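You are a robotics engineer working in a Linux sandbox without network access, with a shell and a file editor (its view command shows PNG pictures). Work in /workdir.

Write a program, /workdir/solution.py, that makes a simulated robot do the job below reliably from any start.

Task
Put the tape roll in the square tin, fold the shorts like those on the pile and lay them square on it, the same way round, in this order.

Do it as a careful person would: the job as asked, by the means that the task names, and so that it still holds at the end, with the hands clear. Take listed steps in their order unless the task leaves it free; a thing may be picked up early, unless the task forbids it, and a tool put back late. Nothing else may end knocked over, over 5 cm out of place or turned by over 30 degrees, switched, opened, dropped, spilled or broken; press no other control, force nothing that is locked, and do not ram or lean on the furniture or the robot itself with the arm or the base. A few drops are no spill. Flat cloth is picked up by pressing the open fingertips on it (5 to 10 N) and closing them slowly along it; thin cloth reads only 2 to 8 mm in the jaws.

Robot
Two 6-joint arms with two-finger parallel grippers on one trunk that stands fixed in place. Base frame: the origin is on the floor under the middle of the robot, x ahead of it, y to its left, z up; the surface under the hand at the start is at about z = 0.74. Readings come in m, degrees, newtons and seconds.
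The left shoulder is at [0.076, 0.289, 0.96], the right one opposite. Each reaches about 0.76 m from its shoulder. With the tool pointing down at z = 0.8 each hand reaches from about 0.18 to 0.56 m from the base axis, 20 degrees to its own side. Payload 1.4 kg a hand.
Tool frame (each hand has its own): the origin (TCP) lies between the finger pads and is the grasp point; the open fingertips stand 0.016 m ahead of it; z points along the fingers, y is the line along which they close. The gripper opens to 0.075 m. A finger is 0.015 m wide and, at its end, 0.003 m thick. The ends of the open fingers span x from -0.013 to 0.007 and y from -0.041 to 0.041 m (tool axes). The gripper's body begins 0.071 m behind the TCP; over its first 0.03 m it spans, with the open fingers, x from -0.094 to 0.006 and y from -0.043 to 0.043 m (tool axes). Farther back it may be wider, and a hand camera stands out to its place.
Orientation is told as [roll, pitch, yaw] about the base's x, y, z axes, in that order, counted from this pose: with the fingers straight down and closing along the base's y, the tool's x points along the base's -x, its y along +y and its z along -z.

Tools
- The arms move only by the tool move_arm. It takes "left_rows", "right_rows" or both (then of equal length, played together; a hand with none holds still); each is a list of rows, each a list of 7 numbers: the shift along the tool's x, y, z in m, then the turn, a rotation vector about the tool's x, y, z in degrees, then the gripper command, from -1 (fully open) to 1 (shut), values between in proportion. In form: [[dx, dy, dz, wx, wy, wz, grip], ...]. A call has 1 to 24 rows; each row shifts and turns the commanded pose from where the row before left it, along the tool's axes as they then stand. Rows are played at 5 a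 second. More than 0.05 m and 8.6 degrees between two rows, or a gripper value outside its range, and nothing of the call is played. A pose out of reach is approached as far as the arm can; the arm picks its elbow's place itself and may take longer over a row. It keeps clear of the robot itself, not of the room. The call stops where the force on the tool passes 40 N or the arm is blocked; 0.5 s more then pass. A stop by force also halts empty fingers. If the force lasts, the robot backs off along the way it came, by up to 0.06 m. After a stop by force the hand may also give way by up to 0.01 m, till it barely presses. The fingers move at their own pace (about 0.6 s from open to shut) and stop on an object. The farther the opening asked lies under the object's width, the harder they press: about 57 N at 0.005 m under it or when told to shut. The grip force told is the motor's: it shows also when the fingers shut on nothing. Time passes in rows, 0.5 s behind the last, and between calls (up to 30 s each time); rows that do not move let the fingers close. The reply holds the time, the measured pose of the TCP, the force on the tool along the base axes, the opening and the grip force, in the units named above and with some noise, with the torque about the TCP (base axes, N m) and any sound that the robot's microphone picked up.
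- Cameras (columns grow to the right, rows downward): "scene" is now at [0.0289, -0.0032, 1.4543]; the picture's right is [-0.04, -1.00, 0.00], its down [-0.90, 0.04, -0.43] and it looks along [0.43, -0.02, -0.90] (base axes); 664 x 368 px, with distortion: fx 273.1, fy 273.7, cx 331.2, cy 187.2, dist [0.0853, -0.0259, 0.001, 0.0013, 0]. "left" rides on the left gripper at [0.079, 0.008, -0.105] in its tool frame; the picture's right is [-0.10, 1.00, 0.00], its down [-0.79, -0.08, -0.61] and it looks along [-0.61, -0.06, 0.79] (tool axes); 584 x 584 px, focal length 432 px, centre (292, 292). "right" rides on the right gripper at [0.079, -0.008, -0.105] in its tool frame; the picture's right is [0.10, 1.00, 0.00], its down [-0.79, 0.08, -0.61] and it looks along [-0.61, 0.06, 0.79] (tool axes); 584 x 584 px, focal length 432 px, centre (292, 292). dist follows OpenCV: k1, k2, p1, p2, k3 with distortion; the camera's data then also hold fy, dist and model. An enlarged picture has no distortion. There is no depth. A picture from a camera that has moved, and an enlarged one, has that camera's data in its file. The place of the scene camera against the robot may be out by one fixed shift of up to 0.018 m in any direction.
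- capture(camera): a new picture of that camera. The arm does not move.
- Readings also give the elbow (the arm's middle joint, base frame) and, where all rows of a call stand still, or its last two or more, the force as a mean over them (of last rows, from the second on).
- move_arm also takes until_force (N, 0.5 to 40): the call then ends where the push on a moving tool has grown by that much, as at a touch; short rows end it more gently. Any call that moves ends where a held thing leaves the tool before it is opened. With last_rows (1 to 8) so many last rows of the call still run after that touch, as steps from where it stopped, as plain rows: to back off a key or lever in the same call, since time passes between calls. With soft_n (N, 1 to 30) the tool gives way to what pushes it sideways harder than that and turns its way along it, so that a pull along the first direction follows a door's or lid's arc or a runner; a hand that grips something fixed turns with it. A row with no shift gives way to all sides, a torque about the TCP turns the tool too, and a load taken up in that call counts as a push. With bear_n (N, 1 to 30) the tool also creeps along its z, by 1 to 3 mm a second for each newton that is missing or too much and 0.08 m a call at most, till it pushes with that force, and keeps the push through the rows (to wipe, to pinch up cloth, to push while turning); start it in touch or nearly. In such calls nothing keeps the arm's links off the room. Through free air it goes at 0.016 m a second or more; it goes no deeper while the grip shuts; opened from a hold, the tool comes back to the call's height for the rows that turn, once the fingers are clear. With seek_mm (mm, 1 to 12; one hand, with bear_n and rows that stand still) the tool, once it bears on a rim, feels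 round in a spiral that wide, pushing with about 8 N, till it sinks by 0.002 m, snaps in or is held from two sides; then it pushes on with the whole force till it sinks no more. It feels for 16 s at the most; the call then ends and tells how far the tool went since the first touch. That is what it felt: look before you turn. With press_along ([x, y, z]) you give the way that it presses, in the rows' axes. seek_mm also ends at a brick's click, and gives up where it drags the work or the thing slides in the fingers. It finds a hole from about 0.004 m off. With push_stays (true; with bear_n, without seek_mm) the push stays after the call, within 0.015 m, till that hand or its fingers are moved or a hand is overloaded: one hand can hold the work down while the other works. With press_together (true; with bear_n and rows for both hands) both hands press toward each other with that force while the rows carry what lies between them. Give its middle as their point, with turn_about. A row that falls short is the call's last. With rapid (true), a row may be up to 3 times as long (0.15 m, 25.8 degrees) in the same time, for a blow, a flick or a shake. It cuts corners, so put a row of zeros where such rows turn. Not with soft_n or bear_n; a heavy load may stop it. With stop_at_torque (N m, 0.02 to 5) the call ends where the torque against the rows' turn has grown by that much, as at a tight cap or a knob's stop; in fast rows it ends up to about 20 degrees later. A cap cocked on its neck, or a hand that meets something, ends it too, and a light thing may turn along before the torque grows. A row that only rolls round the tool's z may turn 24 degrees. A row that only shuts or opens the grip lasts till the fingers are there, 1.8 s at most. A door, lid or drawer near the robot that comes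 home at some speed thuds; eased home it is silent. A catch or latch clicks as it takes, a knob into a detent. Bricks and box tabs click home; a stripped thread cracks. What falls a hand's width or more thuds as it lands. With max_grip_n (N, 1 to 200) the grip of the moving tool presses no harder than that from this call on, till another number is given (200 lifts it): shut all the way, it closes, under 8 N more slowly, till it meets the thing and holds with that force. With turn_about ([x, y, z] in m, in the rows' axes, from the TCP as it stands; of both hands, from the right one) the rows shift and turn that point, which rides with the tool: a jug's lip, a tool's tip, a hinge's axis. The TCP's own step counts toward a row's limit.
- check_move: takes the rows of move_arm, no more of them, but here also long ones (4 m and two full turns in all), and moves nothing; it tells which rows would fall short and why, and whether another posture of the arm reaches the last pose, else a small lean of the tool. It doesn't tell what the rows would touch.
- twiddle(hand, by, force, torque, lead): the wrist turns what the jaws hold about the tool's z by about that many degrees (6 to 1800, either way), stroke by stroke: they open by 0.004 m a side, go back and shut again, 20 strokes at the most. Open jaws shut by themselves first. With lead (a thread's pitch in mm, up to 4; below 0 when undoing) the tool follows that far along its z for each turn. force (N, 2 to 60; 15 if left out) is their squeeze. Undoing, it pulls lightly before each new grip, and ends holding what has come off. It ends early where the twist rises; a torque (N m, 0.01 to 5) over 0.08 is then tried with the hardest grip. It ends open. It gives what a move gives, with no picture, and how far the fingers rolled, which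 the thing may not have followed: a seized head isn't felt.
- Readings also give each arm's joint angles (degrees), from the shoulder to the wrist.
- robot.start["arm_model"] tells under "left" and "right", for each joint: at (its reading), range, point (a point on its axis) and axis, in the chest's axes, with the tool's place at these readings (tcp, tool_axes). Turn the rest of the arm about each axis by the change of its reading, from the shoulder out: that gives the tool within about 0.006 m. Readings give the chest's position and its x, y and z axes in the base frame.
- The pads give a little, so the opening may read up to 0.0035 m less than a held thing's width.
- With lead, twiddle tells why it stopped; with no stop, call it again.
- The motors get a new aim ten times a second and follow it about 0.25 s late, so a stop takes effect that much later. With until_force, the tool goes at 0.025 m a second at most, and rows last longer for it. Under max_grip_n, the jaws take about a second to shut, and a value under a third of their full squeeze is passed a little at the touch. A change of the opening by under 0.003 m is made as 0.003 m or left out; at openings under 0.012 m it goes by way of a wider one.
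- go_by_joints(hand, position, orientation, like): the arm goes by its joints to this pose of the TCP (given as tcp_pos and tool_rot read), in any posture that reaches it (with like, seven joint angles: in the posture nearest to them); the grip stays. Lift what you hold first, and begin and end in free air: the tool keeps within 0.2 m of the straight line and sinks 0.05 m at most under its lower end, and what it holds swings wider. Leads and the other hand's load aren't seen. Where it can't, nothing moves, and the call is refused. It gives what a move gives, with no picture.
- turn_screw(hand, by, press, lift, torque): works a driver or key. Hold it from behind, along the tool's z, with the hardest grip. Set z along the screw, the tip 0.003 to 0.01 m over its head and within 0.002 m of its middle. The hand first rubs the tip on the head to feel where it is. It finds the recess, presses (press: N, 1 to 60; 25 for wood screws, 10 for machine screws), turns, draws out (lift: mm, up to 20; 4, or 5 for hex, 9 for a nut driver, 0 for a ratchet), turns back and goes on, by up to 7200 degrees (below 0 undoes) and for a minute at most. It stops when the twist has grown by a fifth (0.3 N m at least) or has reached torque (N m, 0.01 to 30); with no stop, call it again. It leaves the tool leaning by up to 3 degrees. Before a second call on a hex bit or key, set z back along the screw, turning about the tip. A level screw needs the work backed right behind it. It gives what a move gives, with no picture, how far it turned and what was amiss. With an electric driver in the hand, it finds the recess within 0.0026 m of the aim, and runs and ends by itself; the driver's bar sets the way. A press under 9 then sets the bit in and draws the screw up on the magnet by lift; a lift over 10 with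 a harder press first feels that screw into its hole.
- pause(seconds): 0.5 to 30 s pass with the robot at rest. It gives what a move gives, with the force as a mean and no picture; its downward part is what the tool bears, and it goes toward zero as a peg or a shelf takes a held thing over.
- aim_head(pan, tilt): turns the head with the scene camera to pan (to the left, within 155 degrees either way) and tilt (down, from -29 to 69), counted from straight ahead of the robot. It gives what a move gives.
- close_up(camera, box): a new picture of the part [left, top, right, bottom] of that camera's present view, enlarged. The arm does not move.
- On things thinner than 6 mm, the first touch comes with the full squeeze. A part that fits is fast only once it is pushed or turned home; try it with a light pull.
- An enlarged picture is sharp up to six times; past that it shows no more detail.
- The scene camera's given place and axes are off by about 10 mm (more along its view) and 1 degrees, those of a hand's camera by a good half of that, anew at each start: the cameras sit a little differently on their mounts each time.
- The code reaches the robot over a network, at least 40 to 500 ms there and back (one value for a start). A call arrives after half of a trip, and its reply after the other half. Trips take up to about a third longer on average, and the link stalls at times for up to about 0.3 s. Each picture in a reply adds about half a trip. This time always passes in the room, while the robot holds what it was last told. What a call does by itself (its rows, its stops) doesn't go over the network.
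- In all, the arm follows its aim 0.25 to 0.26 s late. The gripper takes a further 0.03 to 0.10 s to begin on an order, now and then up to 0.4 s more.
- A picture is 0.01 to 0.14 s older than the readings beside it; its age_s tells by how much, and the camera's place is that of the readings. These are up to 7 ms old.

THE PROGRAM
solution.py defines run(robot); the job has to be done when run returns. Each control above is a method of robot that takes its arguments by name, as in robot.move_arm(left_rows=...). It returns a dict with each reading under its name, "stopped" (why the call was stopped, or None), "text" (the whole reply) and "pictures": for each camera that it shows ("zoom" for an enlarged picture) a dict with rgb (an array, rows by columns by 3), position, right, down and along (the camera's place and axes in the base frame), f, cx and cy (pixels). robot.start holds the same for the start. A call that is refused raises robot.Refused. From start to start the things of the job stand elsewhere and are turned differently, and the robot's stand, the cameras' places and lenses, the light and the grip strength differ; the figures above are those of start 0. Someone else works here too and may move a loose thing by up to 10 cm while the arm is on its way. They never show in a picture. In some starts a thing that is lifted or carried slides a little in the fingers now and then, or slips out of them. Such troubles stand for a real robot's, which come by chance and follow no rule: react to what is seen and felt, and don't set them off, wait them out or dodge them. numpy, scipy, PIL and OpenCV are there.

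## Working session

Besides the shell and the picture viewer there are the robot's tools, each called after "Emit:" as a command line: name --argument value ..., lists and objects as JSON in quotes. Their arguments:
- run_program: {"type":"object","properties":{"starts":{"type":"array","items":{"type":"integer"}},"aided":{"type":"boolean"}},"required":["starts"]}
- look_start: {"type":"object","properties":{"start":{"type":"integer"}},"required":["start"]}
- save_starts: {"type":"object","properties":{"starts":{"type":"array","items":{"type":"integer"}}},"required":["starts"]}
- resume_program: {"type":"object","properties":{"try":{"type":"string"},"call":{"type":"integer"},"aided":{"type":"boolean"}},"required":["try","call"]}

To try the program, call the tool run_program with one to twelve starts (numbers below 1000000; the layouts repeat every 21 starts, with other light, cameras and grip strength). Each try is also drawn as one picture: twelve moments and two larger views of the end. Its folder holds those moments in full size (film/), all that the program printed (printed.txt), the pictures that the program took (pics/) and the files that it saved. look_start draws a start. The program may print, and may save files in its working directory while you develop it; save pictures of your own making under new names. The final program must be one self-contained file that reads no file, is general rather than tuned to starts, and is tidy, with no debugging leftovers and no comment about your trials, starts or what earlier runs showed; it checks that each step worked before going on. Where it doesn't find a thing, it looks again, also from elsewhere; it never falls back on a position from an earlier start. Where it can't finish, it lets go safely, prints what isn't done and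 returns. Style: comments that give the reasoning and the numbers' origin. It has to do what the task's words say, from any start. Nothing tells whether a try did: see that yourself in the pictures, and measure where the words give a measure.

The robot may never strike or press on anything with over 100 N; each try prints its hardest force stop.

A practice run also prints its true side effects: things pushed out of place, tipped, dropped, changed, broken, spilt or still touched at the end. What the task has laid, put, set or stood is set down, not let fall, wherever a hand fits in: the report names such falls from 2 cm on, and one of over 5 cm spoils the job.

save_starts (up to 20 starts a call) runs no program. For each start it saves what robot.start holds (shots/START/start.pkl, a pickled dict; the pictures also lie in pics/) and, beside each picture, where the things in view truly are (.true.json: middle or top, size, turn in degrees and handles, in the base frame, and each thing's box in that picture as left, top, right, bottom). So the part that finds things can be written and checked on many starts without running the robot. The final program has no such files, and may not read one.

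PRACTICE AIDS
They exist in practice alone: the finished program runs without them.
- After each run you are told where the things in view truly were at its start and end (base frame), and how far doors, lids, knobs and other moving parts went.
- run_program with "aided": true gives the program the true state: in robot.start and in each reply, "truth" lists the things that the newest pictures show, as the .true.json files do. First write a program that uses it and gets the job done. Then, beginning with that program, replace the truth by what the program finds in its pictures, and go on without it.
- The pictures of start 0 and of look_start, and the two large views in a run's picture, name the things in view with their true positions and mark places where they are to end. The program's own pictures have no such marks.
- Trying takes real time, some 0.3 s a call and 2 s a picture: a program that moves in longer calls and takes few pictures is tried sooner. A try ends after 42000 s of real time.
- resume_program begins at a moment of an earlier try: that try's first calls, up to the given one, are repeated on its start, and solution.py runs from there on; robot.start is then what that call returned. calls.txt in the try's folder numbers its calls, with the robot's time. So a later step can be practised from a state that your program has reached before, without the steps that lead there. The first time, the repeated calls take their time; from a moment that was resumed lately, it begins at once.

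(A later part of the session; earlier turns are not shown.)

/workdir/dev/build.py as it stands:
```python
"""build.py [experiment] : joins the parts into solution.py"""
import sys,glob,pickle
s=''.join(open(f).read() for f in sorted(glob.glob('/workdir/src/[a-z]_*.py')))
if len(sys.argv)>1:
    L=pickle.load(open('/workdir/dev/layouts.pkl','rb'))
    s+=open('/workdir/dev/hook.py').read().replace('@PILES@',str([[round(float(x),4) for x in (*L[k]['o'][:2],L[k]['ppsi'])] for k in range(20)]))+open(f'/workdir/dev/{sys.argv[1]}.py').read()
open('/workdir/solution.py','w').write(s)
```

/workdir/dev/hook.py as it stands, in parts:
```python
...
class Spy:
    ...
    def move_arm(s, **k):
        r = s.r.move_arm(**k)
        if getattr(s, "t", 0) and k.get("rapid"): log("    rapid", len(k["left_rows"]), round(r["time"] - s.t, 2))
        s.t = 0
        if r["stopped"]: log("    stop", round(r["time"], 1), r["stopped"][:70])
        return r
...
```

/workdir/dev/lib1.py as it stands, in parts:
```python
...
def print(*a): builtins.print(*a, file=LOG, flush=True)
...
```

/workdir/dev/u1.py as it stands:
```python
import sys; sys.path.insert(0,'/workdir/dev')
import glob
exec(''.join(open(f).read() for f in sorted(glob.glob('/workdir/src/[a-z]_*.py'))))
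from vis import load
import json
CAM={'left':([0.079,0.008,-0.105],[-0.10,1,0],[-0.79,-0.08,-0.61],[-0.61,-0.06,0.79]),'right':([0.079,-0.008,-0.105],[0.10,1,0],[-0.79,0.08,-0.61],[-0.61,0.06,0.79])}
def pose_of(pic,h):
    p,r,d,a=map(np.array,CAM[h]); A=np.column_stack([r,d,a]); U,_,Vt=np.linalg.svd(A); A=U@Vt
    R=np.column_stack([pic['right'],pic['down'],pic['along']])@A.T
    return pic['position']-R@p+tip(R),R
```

View /workdir/m0.png

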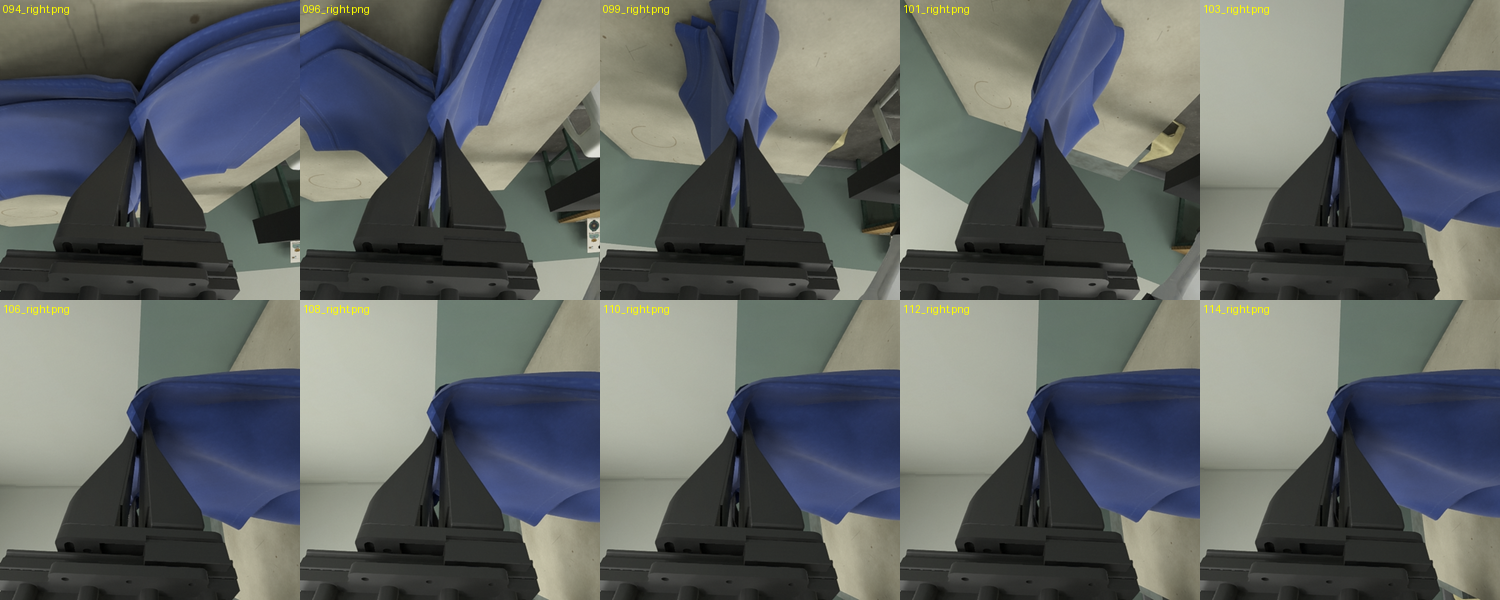

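```bash
cd /workdir && python dev/build.py && for d in runs/03[0-7]_*; do [ -f $d/log.txt ] && echo "$(basename $d) $(grep -h '^pile' $d/log.txt | cut -d' ' -f2) | $(grep -h 'pinch.* r w' $d/log.txt | sed 's/.* r w=/w=/' | tr '\n' ';') | $(grep -h '^notch' $d/log.txt | tr '\n' ' ') $(grep -h 'lifted' $d/log.txt | tr '\n' ' ') $(grep -h '^landed' $d/log.txt | sed 's/.*) (/(/' | tr '\n' ' ')"; done | tail -70
```

```text
031_start181 13 | w=6.0 d=(26,3,-5) r=[0 2 0] F=[-2  1  5 -4 -1  0]; | notch 81.0    lifted (83,55)  (80,55) 
031_start189 0 | w=4.0 d=(-4,1,2) r=[ 2  9 -1] F=[-1  0  2 -3  4  2]; | notch 81.0    lifted (76,36)  (70,36) 
031_start190 1 | w=8.5 d=(17,-4,-7) r=[0 4 0] F=[ 0  0  1  0  1 -2]; | notch 93.0    lifted (90,85)  (83,55) 
031_start191 2 | w=7.3 d=(5,-2,-2) r=[2 6 0] F=[ 0  0  4 -1 -9  0]; | notch 101.5    lifted (66,73)  (53,66) 
031_start192 3 | w=5.6 d=(9,-1,-4) r=[1 6 0] F=[ -1  -1   5  -2 -10  -1]; | notch 128.0    lifted (31,56)  (31,53) 
031_start198 9 | w=7.7 d=(4,-0,-4) r=[1 7 0] F=[-2  1  0 -6 -1 -2]; | notch 104.5    lifted (66,77)  (64,73) 
031_start204 15 | w=8.1 d=(9,-3,2) r=[ 2  6 -1] F=[-2  2  6  2  9 -4]; | notch 94.5    lifted (65,81)  (46,70) 
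031_start207 18 | w=4.5 d=(5,-3,-7) r=[0 7 0] F=[-1  1  5 -6  3 -4]; | notch 70.0    lifted (60,43)  (47,43) 
032_start172 4 |  |   
032_start174 6 |  |   
032_start180 12 |  |   
032_start187 19 |  |   
032_start189 0 |  |   
032_start193 4 |  |   
032_start195 6 |  |   
032_start196 7 |  |   
032_start197 8 |  |   
032_start201 12 |  |   
032_start208 19 |  |   
032_start222 12 |  |   
033_start172 4 | w=5.2 d=(-5,-0,-3) r=[ 1  9 -1]; |   
033_start174 6 | w=4.2 d=(6,0,-4) r=[ 0  7 -1]; |   
033_start180 12 | w=5.2 d=(3,5,-5) r=[2 9 0]; |   
033_start187 19 | w=6.7 d=(7,5,-12) r=[3 8 1]; |   
033_start189 0 | w=4.4 d=(7,-5,1) r=[ 0  7 -1]; |   
033_start193 4 | w=7.6 d=(7,-2,-6) r=[0 7 0]; |   
033_start195 6 | w=3.2 d=(1,-1,1) r=[ 0  8 -1];w=4.2 d=(6,1,17) r=[ 1  1 -1];w=4.2 d=(-6,-7,17) r=[ 0  5 -1]; |   
033_start196 7 | w=4.5 d=(1,7,-12) r=[ 2 10  1];w=4.2 d=(1,5,-11) r=[ 2 10  1];w=4.6 d=(5,-4,-10) r=[1 6 0];w=4.6 d=(3,9,-9) r=[2 9 1]; |   
033_start197 8 | w=4.3 d=(14,9,-4) r=[2 6 1]; |   
033_start201 12 | w=7.0 d=(13,3,-3) r=[2 6 0]; |   
033_start208 19 | w=4.7 d=(-2,8,-9) r=[ 3 10  1]; |   
033_start222 12 | w=5.9 d=(3,4,-9) r=[2 9 0]; |   
034_start174 6 | w=7.0 d=(3,-3,-1) r=[-1  8 -1]; | notch 61.66036003787198    lifted (84,70)  (70,59) 
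034_start180 12 | w=3.9 d=(7,3,-4) r=[ 2  8 -1]; | notch 24.0    lifted (47,39)  (44,36) 
034_start189 0 | w=4.2 d=(3,-3,-2) r=[ 1  8 -1]; | notch 44.01136216933077    lifted (86,42)  (68,40) 
034_start195 6 | w=4.4 d=(6,-2,2) r=[ 0  7 -1]; | notch 54.0    lifted (81,44)  (68,41) 
034_start196 7 | w=4.6 d=(-4,7,-13) r=[ 2 11  2]; | notch 20.518284528683193    lifted (61,46)  (51,45) 
034_start198 9 | w=6.6 d=(12,-0,-4) r=[1 6 0]; | notch 42.0    lifted (66,62)  (64,46) 
034_start204 15 | w=6.5 d=(10,-3,-3) r=[2 6 0]; | notch 46.2709412050371    lifted (73,65)  (73,59) 
034_start232 1 | w=4.7 d=(16,-4,-7) r=[0 5 0]; | notch 53.33854141237835    lifted (47,43)  (43,43) 
034_start233 2 | w=6.3 d=(5,-2,-6) r=[2 7 0]; | notch 47.0    lifted (73,59)  (66,53) 
034_start235 4 | w=6.2 d=(-2,0,-5) r=[0 8 0]; | notch 37.0    lifted (65,49)  (57,47) 
034_start239 8 | w=6.5 d=(12,8,-6) r=[2 7 0]; | notch 35.77708763999664    lifted (67,65)  (65,43) 
034_start250 19 | w=6.7 d=(-2,7,-10) r=[ 3 10  1]; | notch 35.805027579936315    lifted (66,66)  (46,62) 
035_start234 3 | w=3.9 d=(2,2,3) r=[1 8 0]; | notch 39.84971769034255    lifted (86,39)  (66,35) 
035_start236 5 | w=4.7 d=(12,3,1) r=[1 5 1];w=8.3 d=(0,-1,-6) r=[0 8 0]; | notch 148.12157169028418 notch 60.67124524847005    lifted (85,83)  (83,75) 
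035_start241 10 | w=2.9 d=(1,4,2) r=[0 8 0];w=6.1 d=(0,-0,-6) r=[1 9 0]; | notch 163.0 notch 39.293765408777    lifted (46,58)  (45,54) 
035_start242 11 | w=3.2 d=(11,1,-0) r=[0 6 0];w=8.6 d=(6,-3,-7) r=[-1  7  0]; | notch 172.23530416264836 notch 11.0    lifted (72,86)  (68,76) 
035_start244 13 | w=2.1 d=(30,3,4) r=[0 1 0];w=7.5 d=(2,-1,-7) r=[0 8 1]; | notch 37.33630940518894    lifted (57,70)  (57,65) 
035_start245 14 | w=3.1 d=(9,0,2) r=[0 6 0];w=6.8 d=(-3,-1,-7) r=[0 9 0]; | notch 183.04371062672436 notch 47.0    lifted (75,68)  (68,61) 
035_start247 16 | w=4.3 d=(13,2,6) r=[1 5 0]; | notch 74.0    lifted (60,43)  (41,41) 
035_start248 17 | w=6.0 d=(10,-1,-0) r=[1 5 1];w=7.8 d=(-3,-1,-6) r=[1 8 1]; | notch 172.14238292762187 notch 54.037024344425184    lifted (45,75)  (45,69) 
036_start236 5 | w=3.0 d=(8,2,2) r=[0 6 1];w=7.3 d=(1,-1,-5) r=[0 7 0]; | notch 152.26621424334422 notch 26.0    lifted (70,73)  (65,67) 
036_start241 10 | w=4.2 d=(16,3,1) r=[0 4 0]; | notch 46.17358552246078    lifted (74,42)  (66,40) 
036_start242 11 | w=4.3 d=(10,2,1) r=[0 5 0]; | notch 84.0    lifted (76,43)  (72,40) 
036_start244 13 | w=3.1 d=(27,3,3) r=[0 2 0];w=8.1 d=(6,1,-8) r=[0 7 1]; | notch 175.38529014715002 notch 63.198101237299845    lifted (81,78)  (68,60) 
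036_start245 14 | w=7.5 d=(11,1,4) r=[0 6 0];w=6.1 d=(2,-3,-6) r=[0 8 0]; | notch 166.37307474468338 notch 32.0    lifted (85,58)  (71,58) 
036_start248 17 | w=4.2 d=(11,2,4) r=[2 5 1];w=5.7 d=(-3,1,-2) r=[2 8 1];w=7.8 d=(1,1,-2) r=[2 7 0]; | notch 148.00337833982033 notch 150.05332385522155 notch 54.0    lifted (84,72)  (69,72) 
037_start252 0 | w=6.8 d=(7,-0,0) r=[ 1  7 -1]; | notch 48.0    lifted (43,68)  (40,62) 
037_start253 1 | w=6.7 d=(16,-2,-7) r=[0 5 0]; | notch 35.0    lifted (87,67)  (67,61) 
037_start257 5 | w=7.4 d=(7,-1,-5) r=[0 7 0]; | notch 53.009433122794285    lifted (104,74)  (81,67) 
037_start258 6 | w=6.4 d=(10,-2,1) r=[ 0  6 -1]; | notch 59.413803110051795    lifted (46,59)  (44,56) 
037_start259 7 | w=6.8 d=(12,8,-10) r=[2 7 1]; | notch 35.0    lifted (83,68)  (74,64) 
037_start260 8 | w=5.0 d=(3,9,-8) r=[2 9 1]; | notch 24.20743687382041    lifted (65,50)  (54,50) 
037_start264 12 | w=6.9 d=(17,3,-4) r=[1 5 0]; | notch 50.24937810560445    lifted (97,69)  (53,62) 
037_start265 13 | w=4.4 d=(25,2,-4) r=[1 3 0]; | notch 64.1248781675256    lifted (81,44)  (59,44) 
037_start267 15 | w=4.2 d=(15,-4,1) r=[ 2  5 -1]; | notch 65.73431371817918    lifted (80,42)  (78,42) 
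037_start268 16 | w=8.0 d=(11,-0,1) r=[2 5 0]; | notch 55.0    lifted (56,80)  (56,68) 
037_start270 18 | w=8.1 d=(11,-1,-3) r=[ 0  6 -1]; | notch 60.0    lifted (43,81)  (43,76) 
037_start271 19 | w=6.5 d=(12,4,-9) r=[3 7 1]; | notch 16.55294535724685    lifted (71,65)  (65,43) 
```

```bash
cd /workdir && sed -i 's/r\["stopped"\]\[:70\])/r["stopped"][:200], r["left_force"], r["right_force"])/' dev/hook.py && python dev/build.py e6 && cat dev/var.py dev/fr.py dev/piles.py | head -120; cat runs/038_start280/printed.txt
```

```text
import glob,sys,re
for d in sorted(glob.glob(f'runs/{sys.argv[1]}_start*')):
    log=open(d+'/log.txt').read(); print('==',d[-3:],'L'+log.split()[1],'notch',re.findall(r'notch ([-\d]+)',log))
    def c(m): 
        v={n:(float(x),float(y)) for n,x,y in re.findall(r'(\w+)\(([-\d.]+),([-\d.]+)',m)}
        return 'H(%.0f/%.0f,%.1f/%.1f) W(%.1f/%.1f, c %.1f)'%(v['HL'][0],v['HR'][0],v['HL'][1],v['HR'][1],v['N'][0],v['WR'][0],(v['N'][1]+v['WR'][1])/2+9.5)
    for b in log.split('variant')[1:]:
        m=re.search(r'\nmid (.*?) top',b); g=lambda p:' '.join(re.findall(p,b)[:1])
        print(' ',b.split('\n')[0],'|',g(r'rapid (.*)'),'|',g(r'waist (.*)'),m and c(m.group(1)))
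    m=re.search(r'\nend (.*?) top',log); print('  end',m and c(m.group(1)))
exec(open('/workdir/dev/u1.py').read())
for d in sorted(glob.glob(f'runs/{sys.argv[1]}_start*')):
    fs=sorted(glob.glob(d+'/pics/*right.png')); f=fs[-3]
    pic=load(fs[1]); m=mount_error(pic,*pose_of(pic,'right')); m=np.zeros(3) if m is None else m
    pic=load(f); p,R=pose_of(pic,'right')
    T=[(float(l.split()[1]),l.split()[3]) for l in open(d+'/calls.txt')]; k=max(i for i,t in enumerate(T) if t[1]=='pause')
    print(f,round(fringe(moved(pic,R@m),p)),np.round(np.diff([t[0] for t in T[k-7:]]),1).tolist())
"""piles.py run idx cols res [starts] : top-down views in the pile's frame from the idx-th zooms, with the pile's first outline"""
exec(open('/workdir/dev/u1.py').read())
run=sys.argv[1]; idx=[int(i) for i in sys.argv[2].split(',')]; cols=int(sys.argv[3]); res=float(sys.argv[4]); only=sys.argv[5:]
ds=sorted(glob.glob(f'runs/{run}_start*'),key=lambda d:int(d.split('start')[1])); ims=[]
for i in idx:
  for d in ds:
    if only and d.split('start')[1] not in only: continue
    sc=sorted(glob.glob(d+'/pics/*scene.png')); zs=sorted(glob.glob(d+'/pics/*zoom.png')) or sc
    if len(zs)<abs(i): continue
    first=load(sc[1]); _,rise,turn=fit_pattern(max(cloths(moved(first,0),*FLAT),key=lambda c:c.area)); turn=camera_axes(first)@turn
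    fix=lambda p: moved(p,rise*Z,turn@camera_axes(p),p['position']); first=fix(first)
    f=pile_frame(min(cloths(first,*PILED),key=lambda c:c.area))
    B,A=np.meshgrid(np.arange(0.06,-0.38,-res),np.arange(0.33,-0.06,-res)); W=f.point(0,0,0.768)+A[...,None]*f.u+B[...,None]*f.v
    top=lambda pic,dz: cv2.remap(pic['rgb'],np.float32(project(pic,W+dz*Z)),None,cv2.INTER_CUBIC)
    im=top(fix(load(zs[i])),0.016); m=blue(im)>0; im=np.clip(255*(im/255.)**1.0*170/np.median(im[...,2][m]),0,255).astype(np.uint8)
    c=max(cv2.findContours(blue(top(first,0)),cv2.RETR_EXTERNAL,cv2.CHAIN_APPROX_NONE)[0],key=cv2.contourArea)
    for x,y in c[::3,0]: im[y,x]=(255,0,0)
    cv2.line(im,(5,25),(5+int(0.025/res),25),(255,0,0),2)
    cv2.putText(im,d.split('start')[1],(3,14),0,0.5,(255,0,0),2); ims.append(im)
while len(ims)%cols: ims.append(np.zeros_like(ims[0]))
cv2.imwrite('m0.png',np.vstack([np.hstack(ims[i:i+cols]) for i in range(0,len(ims),cols)])[...,::-1])
```

Emit:
run_program --starts '[280,281]' --aided true

```text
start 280: the program ran to its end; ended at 128 s after 93 calls; force stops 0; side effects: none; picture: runs/040_start280/film.png
truly, at the start (base frame, m): tape roll middle [0.437, -0.116, 0.749], turned -74.0 degrees; tin top [0.491, -0.24, 0.744], turned -80.0 degrees; blue work shorts middle [0.512, 0.333, 0.743], its own corners (two of the hem, then the upper outer ends) [[0.22, 0.602, 0.747], [0.334, -0.022, 0.746], [0.785, 0.181, 0.747], [0.713, 0.568, 0.751]], the middle of its top edge [0.749, 0.376, 0.742], 100% lying open; square tin middle [0.491, -0.24, 0.755], turned -80.0 degrees
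truly, at the end (base frame, m): tape roll middle [0.488, -0.246, 0.753], turned -77.0 degrees; tin top [0.491, -0.24, 0.744], turned -80.0 degrees; blue work shorts middle [0.717, -0.114, 0.782], its own corners (two of the hem, then the upper outer ends) [[0.792, -0.272, 0.774], [0.831, -0.268, 0.775], [0.883, -0.148, 0.772], [0.862, -0.148, 0.791]], the middle of its top edge [0.843, 0.041, 0.788], 32% lying open

start 281: the program ran to its end; ended at 131 s after 92 calls; force stops 0; side effects: none; picture: runs/040_start281/film.png
truly, at the start (base frame, m): tape roll middle [0.397, -0.056, 0.749], turned 12.0 degrees; tin top [0.491, -0.241, 0.744], turned -76.0 degrees; blue work shorts middle [0.477, 0.333, 0.743], its own corners (two of the hem, then the upper outer ends) [[0.171, 0.584, 0.747], [0.322, -0.032, 0.746], [0.759, 0.198, 0.747], [0.665, 0.579, 0.751]], the middle of its top edge [0.712, 0.39, 0.742], 100% lying open; square tin middle [0.491, -0.241, 0.755], turned -76.0 degrees
truly, at the end (base frame, m): tape roll middle [0.491, -0.244, 0.753], turned -22.0 degrees; tin top [0.491, -0.241, 0.744], turned -76.0 degrees; blue work shorts middle [0.739, -0.062, 0.782], its own corners (two of the hem, then the upper outer ends) [[0.831, -0.225, 0.775], [0.873, -0.2, 0.773], [0.905, -0.088, 0.773], [0.878, -0.083, 0.79]], the middle of its top edge [0.851, 0.1, 0.784], 32% lying open
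```

```bash
cd /workdir && cat > dev/e13.py <<'E'

def run(robot):
    print(robot.start["text"])
E
python dev/build.py e13; cat runs/040_start280/log.txt runs/040_start281/log.txt | grep -v locate | grep -v '   re'; for s in 280 281; do awk '{print $0, $2-t; t=$2}' runs/038_start$s/calls.txt | sed -n 58,82p; done
```

```text
pile 7 0.5724 -0.0148 10.9577
  mount 1 [ 0.2 -0.1  0.1] {'l': '(-6,2,-3)', 'r': '(0,-1,6)'}
  pick True (440,-107,745) 0.049
  place (495,-240,749) 0.049 32.0
  withdraw 38
  sight l(-9,-6,-5)(1,1,-2)
  sight l(-21,11,3)(2,1,-2)
    stop 62.1 stopped in row 23 (left hand): the held thing left the tool; the commanded pose is now the measured one [2.9, 3.7, 0.1] [0.7, -0.3, 0.4]
  pinch l w=2.0 d=(-0,3,0) r=[0 0 0]
folded HL(0.3,-29.3,2.7) HR(0.3,-31.8,0.2) WR(47.8,-19.4,0.6) WL(47.1,-17.8,1.6) N(47.5,0.0,1.2) top 0.768 0.51 w (749,750)
  sight l(-11,4,5)(1,-2,0) r(3,-6,-4)(-3,-3,1)
  sight l(-15,15,-2)(2,-1,-2) r(-5,5,3)(2,-3,3)
  pinch l w=6.9 d=(9,-2,-1) r=[-3  5  1] r w=3.3 d=(-2,6,-13) r=[ 2 10  2]
notch 34.785054261852174
up HL(2.8,-28.7,2.6) HR(1.6,-30.9,0.3) WR(46.4,-19.2,0.7) WL(45.6,-17.3,1.8) N(45.6,0.4,1.2) top 0.816 0.44 w (68,33)
  lifted (68,33)
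    rapid 6 1.8
landed (130,-44) (64,31)
  waist -12
mid HL(19.8,-29.9,2.3) HR(24.1,-29.8,0.7) WR(31.6,-19.3,0.4) WL(30.3,-19.0,3.0) N(31.9,-0.3,2.5) top 0.835 0.3 w (63,31)
at l (80,-22,40)
at r (57,-229,39)
at l (29,-23,28)
at r (34,-234,28)
end HL(16.7,-29.4,3.4) HR(20.6,-29.8,3.5) WR(28.0,-19.0,3.2) WL(25.9,-18.6,5.1) N(27.6,0.3,4.8) top 0.824 0.32 w (745,748)
corners [[0.9, 0.5], [-0.4, -26.4], [20.6, -29.8], [27.6, 0.3], [12.3, -12.5]]
pile 8 0.5863 0.0316 12.8404
  mount 1 [ 0.3 -0.5  0.3] {'l': '(3,-1,-0)', 'r': '(1,2,-3)'}
  pick True (395,-46,747) 0.0487
  place (495,-239,758) 0.0487 33.6
  withdraw 40
  sight l(-11,-1,-3)(1,1,-5)
  sight l(-10,-7,0)(0,1,-5)
    stop 61.9 stopped in row 14 (left hand): the held thing left the tool; the commanded pose is now the measured one [1.1, 0.3, 0.5] [-0.5, 0.1, -0.6]
  pinch l w=3.7 d=(1,-8,1) r=[-2 -1  1]
folded HL(1.0,-29.8,2.6) HR(0.1,-31.8,0.4) WR(48.0,-19.7,0.5) WL(47.7,-17.1,1.3) N(47.6,0.0,1.0) top 0.769 0.52 w (744,747)
  sight l(-5,-2,-6)(4,0,-2) r(-12,-11,-15)(3,-0,0)
  sight l(-10,-1,-7)(1,1,-5) r(-8,4,1)(3,0,-1)
  pinch l w=6.8 d=(16,0,5) r=[-3  4  1] r w=4.0 d=(-0,9,-9) r=[2 9 2]
notch 38.8329756778952
up HL(3.6,-28.0,2.7) HR(0.9,-30.5,0.5) WR(46.3,-19.4,0.5) WL(45.7,-16.5,1.8) N(45.4,0.3,1.1) top 0.816 0.46 w (68,40)
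  lifted (68,40)
    rapid 6 1.9
landed (136,-52) (59,40)
  waist -6
mid HL(20.4,-30.8,1.2) HR(25.9,-29.7,1.1) WR(31.7,-20.0,0.6) WL(30.0,-18.9,3.1) N(31.9,-0.9,2.2) top 0.827 0.3 w (59,37)
at l (82,-28,35)
at r (59,-231,34)
at l (27,-28,25)
at r (19,-232,28)
end HL(18.2,-30.5,3.5) HR(22.8,-29.0,3.3) WR(28.4,-18.7,3.3) WL(25.9,-17.7,5.0) N(27.3,0.8,4.4) top 0.814 0.32 w (750,750)
corners [[27.3, 0.8], [1.1, 0.9], [1.3, -26.9], [22.8, -29.0], [12.8, -12.5]]
58 91.3 s move_arm 1.6
59 92.5 s move_arm 1.2
60 92.6 s capture 0.1
61 93.4 s capture 0.8
62 95.1 s move_arm 1.7
63 96.3 s move_arm 1.2
64 96.4 s capture 0.1
65 98.1 s move_arm 1.7
66 99.3 s move_arm 1.2
67 100.5 s move_arm 1.2
68 104.6 s move_arm 4.1
69 106.0 s move_arm 1.4
70 107.3 s move_arm 1.3
71 107.4 s capture 0.1
72 113.0 s move_arm 5.6
73 114.1 s pause 1.1
74 115.9 s move_arm 1.8
75 116.9 s move_arm 1
76 118.1 s move_arm 1.2
77 119.3 s move_arm 1.2
78 119.4 s capture 0.1
79 119.6 s capture 0.2
80 120.1 s capture 0.5
81 122.1 s move_arm 2
82 122.2 s capture 0.1
58 89.2 s capture 0.1
59 91.1 s move_arm 1.9
60 93.2 s move_arm 2.1
61 94.4 s move_arm 1.2
62 94.5 s capture 0.1
63 95.3 s capture 0.8
64 97.2 s move_arm 1.9
65 98.4 s move_arm 1.2
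66 99.6 s move_arm 1.2
67 103.6 s move_arm 4
68 105.5 s move_arm 1.9
69 106.9 s move_arm 1.4
70 107.0 s capture 0.1
71 112.6 s move_arm 5.6
72 113.7 s pause 1.1
73 115.6 s move_arm 1.9
74 116.7 s move_arm 1.1
75 117.9 s move_arm 1.2
76 119.2 s move_arm 1.3
77 119.3 s capture 0.1
78 119.5 s capture 0.2
79 120.0 s capture 0.5
80 121.8 s move_arm 1.8
81 121.9 s capture 0.1
82 122.4 s capture 0.5
```

Emit:
resume_program --try "038_start280" --call 68

```text
start 280: the program ran to its end; ended at 105 s after 0 calls; force stops 1, the hardest at 40 N; side effects: ws shorts is still touched; picture: runs/041_start280/film.png
truly, at the start (base frame, m): tape roll middle [0.437, -0.116, 0.749], turned -74.0 degrees; tin top [0.491, -0.24, 0.744], turned -80.0 degrees; blue work shorts middle [0.512, 0.333, 0.743], its own corners (two of the hem, then the upper outer ends) [[0.22, 0.602, 0.747], [0.334, -0.022, 0.746], [0.785, 0.181, 0.747], [0.713, 0.568, 0.751]], the middle of its top edge [0.749, 0.376, 0.742], 100% lying open; square tin middle [0.491, -0.24, 0.755], turned -80.0 degrees
truly, at the end (base frame, m): blue work shorts middle [0.539, 0.199, 0.746], its own corners (two of the hem, then the upper outer ends) [[0.351, 0.001, 0.761], [0.348, -0.019, 0.743], [0.78, 0.186, 0.746], [0.769, 0.206, 0.758]], the middle of its top edge [0.737, 0.377, 0.753], 48% lying open; folded work shorts middle [0.726, -0.134, 0.764], turned -79.0 degrees; folded work shorts middle [0.721, -0.148, 0.748], turned -82.0 degrees; square tin middle [0.491, -0.24, 0.755], turned -80.0 degrees
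time: 104.6
left_tcp_pos: [0.4868, 0.2905, 0.7604]
left_tool_rot: [0.9, -29.2, -80.8]
left_force: [0.9, 0.3, 1.3]
left_wrist_torque: [-0.07, 0.03, 0.01]
left_width: 0.0291
left_finger_force: 0.4
left_joint angles: [-4.4, 45.2, 0.0, 93.7, 37.3, 61.0, -84.0]
left_elbow: [0.2669, 0.3162, 1.1458]
right_tcp_pos: [0.5279, 0.0789, 0.7629]
right_tool_rot: [2.0, -43.4, 67.3]
right_force: [-1.4, -0.7, 1.8]
right_wrist_torque: [0.12, 0.02, 0.02]
right_width: 0.0287
right_finger_force: 1.0
right_joint angles: [34.3, 64.4, 0.0, 63.1, 15.0, 66.3, -25.6]
right_elbow: [0.273, -0.155, 1.0739]
left joints allow a turn about the tool's z of: [30.0, -210.0]
right joints allow a turn about the tool's z of: [140.0, -90.0]
chest position: [-0.0001, 0.0, 0.9599]
chest axes: [[1.0, -0.0001, 0.0001], [0.0001, 1.0, 0.0], [-0.0001, 0.0, 1.0]]
head pan, tilt: [0.0, 60.0]
stops so far: 1, the hardest at 40 N
stopped in row 18 (right hand): the force on the tool passed its limit at 40 N (the readings are from after the stop); the commanded pose is now the measured one
```

Emit:
resume_program --try "038_start281" --call 67

```text
start 281: the program ran to its end; ended at 104 s after 0 calls; force stops 1, the hardest at 40 N; side effects: ws shorts is still touched; picture: runs/042_start281/film.png
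truly, at the start (base frame, m): tape roll middle [0.397, -0.056, 0.749], turned 12.0 degrees; tin top [0.491, -0.241, 0.744], turned -76.0 degrees; blue work shorts middle [0.477, 0.333, 0.743], its own corners (two of the hem, then the upper outer ends) [[0.171, 0.584, 0.747], [0.322, -0.032, 0.746], [0.759, 0.198, 0.747], [0.665, 0.579, 0.751]], the middle of its top edge [0.712, 0.39, 0.742], 100% lying open; square tin middle [0.491, -0.241, 0.755], turned -76.0 degrees
truly, at the end (base frame, m): tape roll middle [0.494, -0.242, 0.753], turned -24.0 degrees; blue work shorts middle [0.515, 0.201, 0.746], its own corners (two of the hem, then the upper outer ends) [[0.337, -0.006, 0.764], [0.33, -0.024, 0.742], [0.758, 0.199, 0.745], [0.746, 0.218, 0.759]], the middle of its top edge [0.703, 0.385, 0.759], 48% lying open; folded work shorts middle [0.747, -0.087, 0.764], turned -78.0 degrees; folded work shorts middle [0.742, -0.1, 0.748], turned -80.0 degrees; square tin middle [0.491, -0.241, 0.755], turned -76.0 degrees
time: 103.6
left_tcp_pos: [0.468, 0.2862, 0.7592]
left_tool_rot: [-0.9, -28.3, -79.1]
left_force: [2.2, 0.4, 0.5]
left_wrist_torque: [-0.06, -0.01, 0.05]
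left_width: 0.0332
left_finger_force: 0.1
left_joint angles: [-3.8, 42.9, 0.0, 98.3, 36.0, 61.8, -82.4]
left_elbow: [0.2588, 0.313, 1.153]
right_tcp_pos: [0.506, 0.0759, 0.7644]
right_tool_rot: [7.9, -42.8, 68.4]
right_force: [-1.9, -1.7, 3.3]
right_wrist_torque: [0.1, -0.03, 0.01]
right_width: 0.0335
right_finger_force: 0.2
right_joint angles: [33.8, 63.3, 0.0, 64.2, 19.3, 60.3, -28.7]
right_elbow: [0.2731, -0.1579, 1.079]
left joints allow a turn about the tool's z of: [30.0, -210.0]
right joints allow a turn about the tool's z of: [150.0, -90.0]
chest position: [-0.0001, -0.0, 0.9599]
chest axes: [[1.0, 0.0, 0.0001], [0.0, 1.0, 0.0], [-0.0001, 0.0, 1.0]]
head pan, tilt: [0.0, 60.0]
stops so far: 1, the hardest at 40 N
stopped in row 17 (right hand): the force on the tool passed its limit at 40 N (the readings are from after the stop); the commanded pose is now the measured one
```

```bash
cd /workdir && python dev/build.py && python dev/piles.py 040 -1 2 0.0007
```

```text
(no output)
```

View /workdir/m0.png

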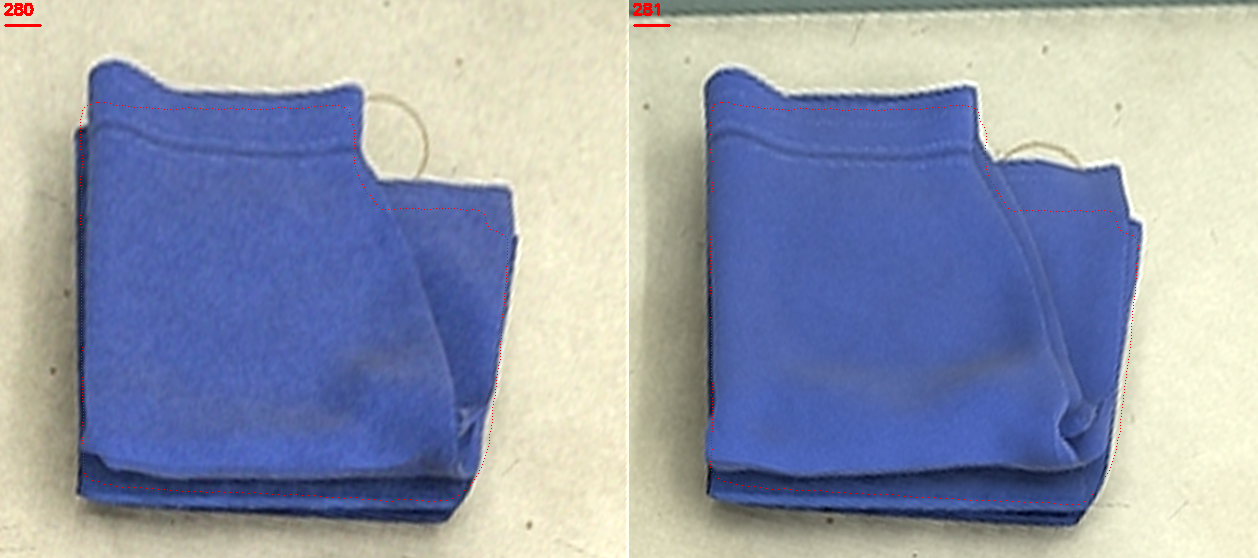

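View /workdir/runs/040_start280/film.png

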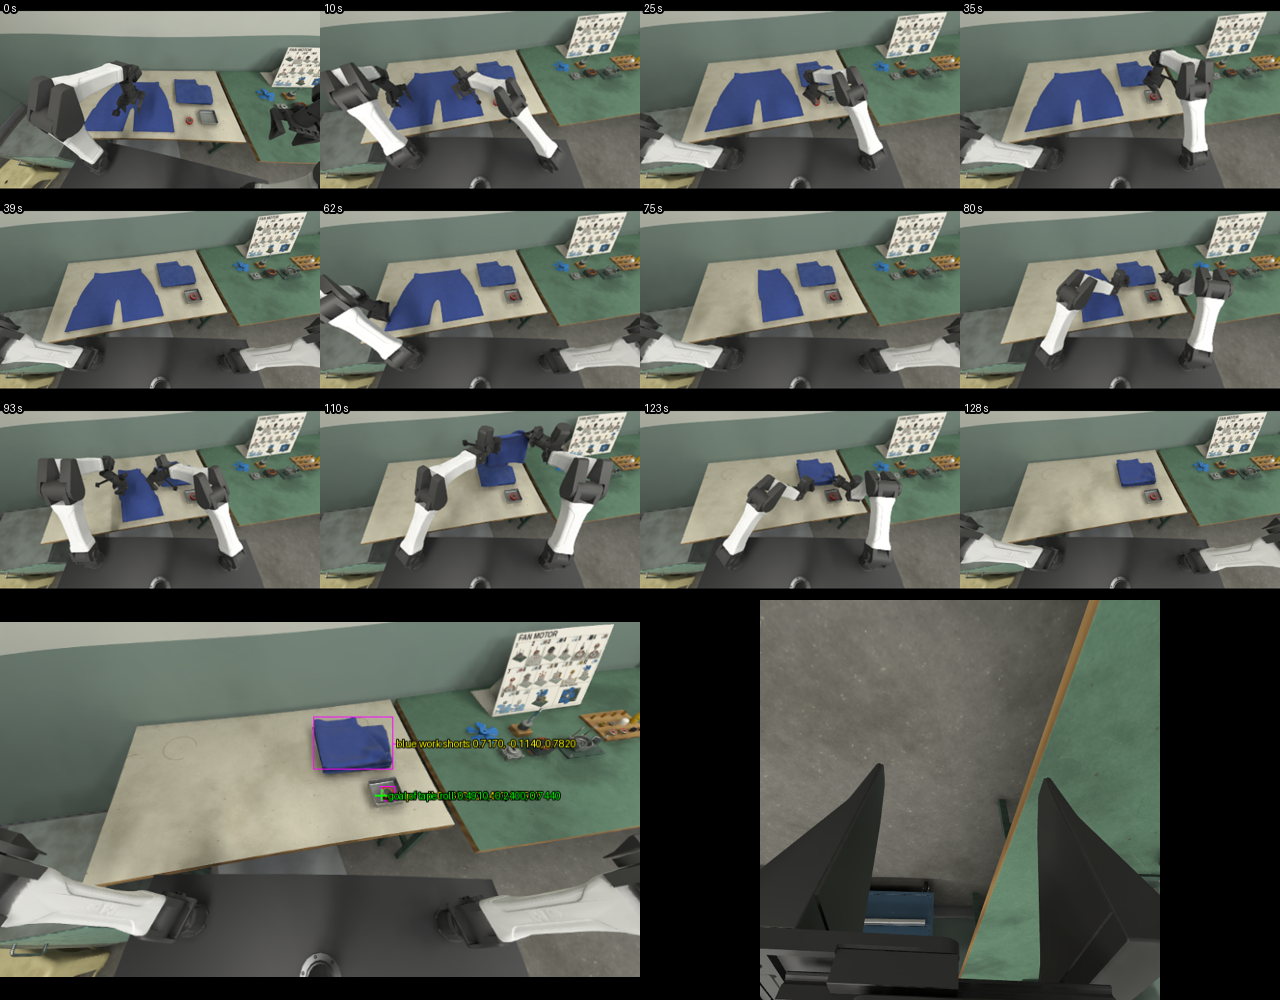

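```bash
cd /workdir && cat dev/reg.py; python dev/reg.py 034 035 036 037 040; grep -h '^end' runs/037*/log.txt runs/034*/log.txt | sed 's/.*top/top/' | cut -c1-15 | tr '\n' ';'
```

```text
import glob,re,sys,numpy as np
def pts(line): return {n:tuple(map(float,v.split(','))) for n,v in re.findall(r'(\w+)\(([-\d.,]+)\)',line)}
rows=[]
for r in sys.argv[1:]:
  for d in glob.glob(f'runs/{r}_start*'):
    t=open(d+'/log.txt').read(); s=int(d.split('start')[1])
    if 'pinch r' in t or '\nend' not in t: continue
    g=lambda k: pts(re.findall(rf'\n{k} (.*)',t)[-1])
    f,u,m,e=g('folded'),g('up'),g('mid'),g('end')
    p=re.search(r'pinch l w=([\d.]+) d=\((.*?)\).* r w=([\d.]+) d=\((.*?)\)',t); dl=eval(p[2]); dr=eval(p[4])
    al=eval(re.findall(r'at l (\(.*\))',t)[0]); ar=eval(re.findall(r'at r (\(.*\))',t)[0])
    rows.append((s%21,r,s,f,u,m,e,float(p[1]),float(p[3]),dl,dr,al,ar))
print('L run start | fold HLu HLv WLv Nz| up HLu HRu HLv HRv| wl wr dlu dru| hands l r | mid HLv HRv Nv | end HLv HRv Nv HLu HRu Nu WRu')
for L,r,s,f,u,m,e,wl,wr,dl,dr,al,ar in sorted(rows,key=lambda x:min(x[6]['HL'][1],x[6]['HR'][1])):
    print(f"{L:2d} {r} {s} | {f['HL'][0]:4.1f} {f['HL'][1]:5.1f} {f['WL'][1]:5.1f} {f['N'][2]:3.1f}| {u['HL'][0]:3.1f} {u['HR'][0]:3.1f} {u['HL'][1]:5.1f} {u['HR'][1]:5.1f}| {wl:3.1f} {wr:3.1f} {dl[0]:3d} {dr[0]:3d}| {al[1]:3d} {ar[1]:4d} {al[0]-ar[0]:3d}| {m['HL'][1]:5.1f} {m['HR'][1]:5.1f} {m['N'][1]:4.1f} | {e['HL'][1]:5.1f} {e['HR'][1]:5.1f} {e['N'][1]:4.1f} {e['HL'][0]:4.1f} {e['HR'][0]:4.1f} {e['N'][0]:4.1f} {e['WR'][0]:4.1f}")
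L run start | fold HLu HLv WLv Nz| up HLu HRu HLv HRv| wl wr dlu dru| hands l r | mid HLv HRv Nv | end HLv HRv Nv HLu HRu Nu WRu
16 037 268 |  1.5 -32.1 -17.7 1.3| 5.9 3.3 -31.6 -31.5| 6.0 8.0  19  11| -29 -233  13| -32.8 -30.2  0.3 | -32.9 -31.2  0.4 15.9 20.0 25.3 26.6
18 037 270 |  0.0 -33.2 -17.2 3.8| 5.0 5.0 -32.8 -32.3| 4.6 8.1  16  11| -22 -225  13| -31.1 -30.5  1.7 | -32.4 -32.5  0.5 17.0 18.0 22.9 26.1
 0 037 252 |  1.6 -32.4 -16.4 1.7| 5.9 4.0 -32.2 -31.9| 4.3 6.8  18   7| -30 -230   6| -32.0 -29.8  0.7 | -32.3 -31.3  0.6 14.7 18.7 25.7 27.2
15 034 204 |  1.2 -32.1 -17.4 1.5| 5.6 4.2 -31.5 -31.6| 7.8 6.5  10  10| -17 -228  12| -28.2 -30.0  0.9 | -29.9 -31.5  0.2 17.1 18.7 25.7 27.3
 4 034 235 |  1.0 -31.4 -17.4 1.4| 3.3 2.3 -29.4 -31.1| 6.5 6.2  16  -2| -33 -240  13| -28.6 -31.2 -0.4 | -28.8 -31.5  0.1 18.4 19.3 26.2 28.0
 7 037 259 |  0.8 -31.4 -18.1 1.5| 5.4 4.5 -31.0 -31.4| 8.5 6.8  20  12| -27 -226  17| -30.9 -30.7  0.9 | -31.2 -30.9  1.4 16.3 18.2 25.1 27.0
 2 034 233 |  0.3 -29.6 -18.4 1.5| 4.4 3.6 -29.5 -31.3| 7.3 6.3   9   5| -25 -235  13| -29.1 -30.6 -1.1 | -29.5 -31.1 -0.6 16.2 18.6 26.0 27.7
16 035 247 |  1.2 -32.5 -16.3 2.5| 4.7 3.2 -30.3 -31.4| 6.1 4.3  19  13| -22 -226  16| -29.7 -29.3 -0.2 | -30.9 -30.4  0.0 17.6 20.0 25.8 27.5
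 3 035 234 |  0.6 -32.4 -13.9 3.1| 4.4 2.9 -31.5 -31.1| 8.6 3.9   9   2| -27 -223  11| -30.1 -28.4  1.4 | -30.9 -29.5  1.0 15.8 19.0 27.2 29.2
10 036 241 |  0.4 -32.1 -18.6 2.1| 4.4 3.1 -30.5 -30.4| 7.4 4.2  14  16| -23 -223  16| -30.1 -29.3 -0.8 | -30.7 -29.8 -0.5 17.9 20.2 26.0 28.1
15 037 267 |  1.4 -33.2 -17.5 1.9| 4.8 2.1 -31.5 -31.0| 8.2 4.2   9  15| -25 -218   7| -28.6 -27.4  0.6 | -30.7 -29.4 -0.3 17.9 21.4 26.1 26.5
11 036 242 |  0.1 -30.7 -18.2 1.6| 4.8 4.4 -29.8 -30.8| 7.6 4.3  20  10| -16 -235  14| -30.3 -30.2  0.4 | -30.6 -30.3  0.7 17.5 18.8 25.4 28.8
12 037 264 |  1.5 -32.8 -17.5 1.6| 5.5 3.0 -31.4 -31.3| 10.0 6.9  17  17| -36 -238  17| -28.1 -29.9 -1.3 | -28.3 -30.5 -0.5 16.2 20.0 26.5 26.5
 8 040 281 |  1.0 -29.8 -17.1 1.0| 3.6 0.9 -28.0 -30.5| 6.8 4.0  16   0| -28 -231  23| -30.8 -29.7 -0.9 | -30.5 -29.0  0.8 18.2 22.8 27.3 28.4
 9 034 198 |  1.8 -31.3 -16.8 0.6| 6.0 3.9 -30.8 -31.5| 6.6 6.6   9  12| -23 -228  21| -30.2 -30.1 -2.0 | -30.2 -30.0 -1.5 16.0 19.8 27.2 26.5
 6 034 174 |  1.9 -32.8 -17.3 1.1| 4.5 1.9 -30.5 -30.0| 8.7 7.0  19   3| -29 -221   0| -27.5 -29.7  0.8 | -27.6 -30.1  1.6 13.8 18.7 25.8 28.8
 5 037 257 |  0.2 -29.4 -17.8 1.4| 3.4 2.5 -28.1 -30.4| 10.4 7.4  12   7| -25 -238  18| -28.6 -29.7 -0.9 | -28.8 -30.1 -0.5 18.4 20.7 26.3 28.0
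 8 037 260 |  0.7 -31.0 -18.2 1.6| 4.2 3.4 -30.3 -31.3| 6.5 5.0   8   3| -23 -229  19| -30.1 -29.5 -0.6 | -30.0 -29.0  0.5 17.5 19.7 27.5 27.6
19 034 250 |  0.5 -30.1 -18.0 1.1| 3.9 3.3 -29.5 -31.5| 6.6 6.7  10  -2| -28 -237  17| -29.1 -30.6 -1.2 | -28.6 -29.9 -0.0 17.6 18.7 27.4 27.4
 6 037 258 |  2.7 -31.9 -16.0 0.7| 6.4 2.0 -31.1 -30.8| 6.1 6.4  15  10| -32 -225  -4| -25.2 -28.0  2.2 | -26.2 -29.8  1.1 13.8 20.5 25.1 28.2
 7 040 280 |  0.3 -29.3 -17.8 1.2| 2.8 1.6 -28.7 -30.9| 6.9 3.3   9  -2| -22 -229  23| -29.9 -29.8 -0.3 | -29.4 -29.8  0.3 16.7 20.6 27.6 28.0
 8 034 239 |  1.2 -30.7 -17.0 1.0| 5.2 2.2 -30.2 -30.5| 6.8 6.5  14  12| -23 -231   1| -30.1 -28.5 -0.6 | -29.7 -27.9  0.3 14.7 18.7 24.2 24.3
 1 037 253 | -0.1 -31.6 -19.2 2.1| 5.3 4.2 -30.9 -31.3| 9.0 6.7  19  16| -25 -238  20| -29.9 -28.4 -1.9 | -29.7 -27.6 -0.1 18.3 20.3 26.2 26.9
 0 034 189 |  1.6 -31.9 -17.3 1.1| 4.7 1.8 -30.2 -30.5| 8.8 4.2  13   3| -37 -239   6| -27.8 -27.7  1.8 | -28.7 -29.6  0.4 16.9 20.1 25.1 27.3
12 034 180 |  2.2 -29.4 -16.0 0.3| 5.9 3.0 -29.3 -31.5| 4.7 3.9   7   7| -32 -251  11| -27.6 -28.5 -1.7 | -28.0 -29.5 -2.4 17.3 21.1 27.7 26.0
 6 034 195 |  1.7 -31.5 -16.9 0.6| 5.3 2.6 -29.7 -30.1| 8.2 4.4  25   6| -29 -230   1| -26.8 -28.7  1.4 | -26.8 -29.2  2.2 13.8 19.2 26.2 28.4
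 7 034 196 | -0.0 -30.3 -18.4 1.7| 2.5 1.3 -29.5 -30.5| 6.1 4.6   7  -4| -22 -226  15| -30.2 -28.2 -1.3 | -29.2 -27.5  0.8 16.8 20.6 26.4 27.2
19 037 271 |  0.3 -30.8 -18.3 1.6| 4.0 1.4 -30.3 -30.9| 7.4 6.5  13  12| -29 -240  19| -28.7 -29.0 -3.0 | -29.0 -28.0 -0.9 19.0 22.9 26.2 26.1
 1 034 232 | -0.5 -31.8 -19.5 2.6| 3.5 2.4 -29.9 -31.0| 4.7 4.7  14  16| -22 -232  18| -27.7 -28.2 -3.8 | -28.0 -27.7 -2.6 19.8 21.1 27.6 27.0
13 037 265 | -0.3 -32.6 -19.8 2.5| 4.7 2.6 -30.2 -29.6| 8.1 4.4  22  25| -27 -222  14| -22.3 -27.6 -0.5 | -22.7 -27.1  0.0 17.5 21.7 25.4 26.9
top 0.803 0.33 ;top 0.802 0.31 ;top 0.807 0.32 ;top 0.813 0.32 ;top 0.8 0.32 w ;top 0.812 0.31 ;top 0.809 0.31 ;top 0.804 0.3 w;top 0.8 0.32 w ;top 0.804 0.33 ;top 0.807 0.31 ;top 0.806 0.31 ;top 0.802 0.33 ;top 0.806 0.31 ;top 0.803 0.32 ;top 0.803 0.33 ;top 0.804 0.32 ;top 0.804 0.32 ;top 0.801 0.32 ;top 0.802 0.3 w;top 0.808 0.32 ;top 0.802 0.32 ;top 0.805 0.32 ;top 0.8 0.32 w ;
```

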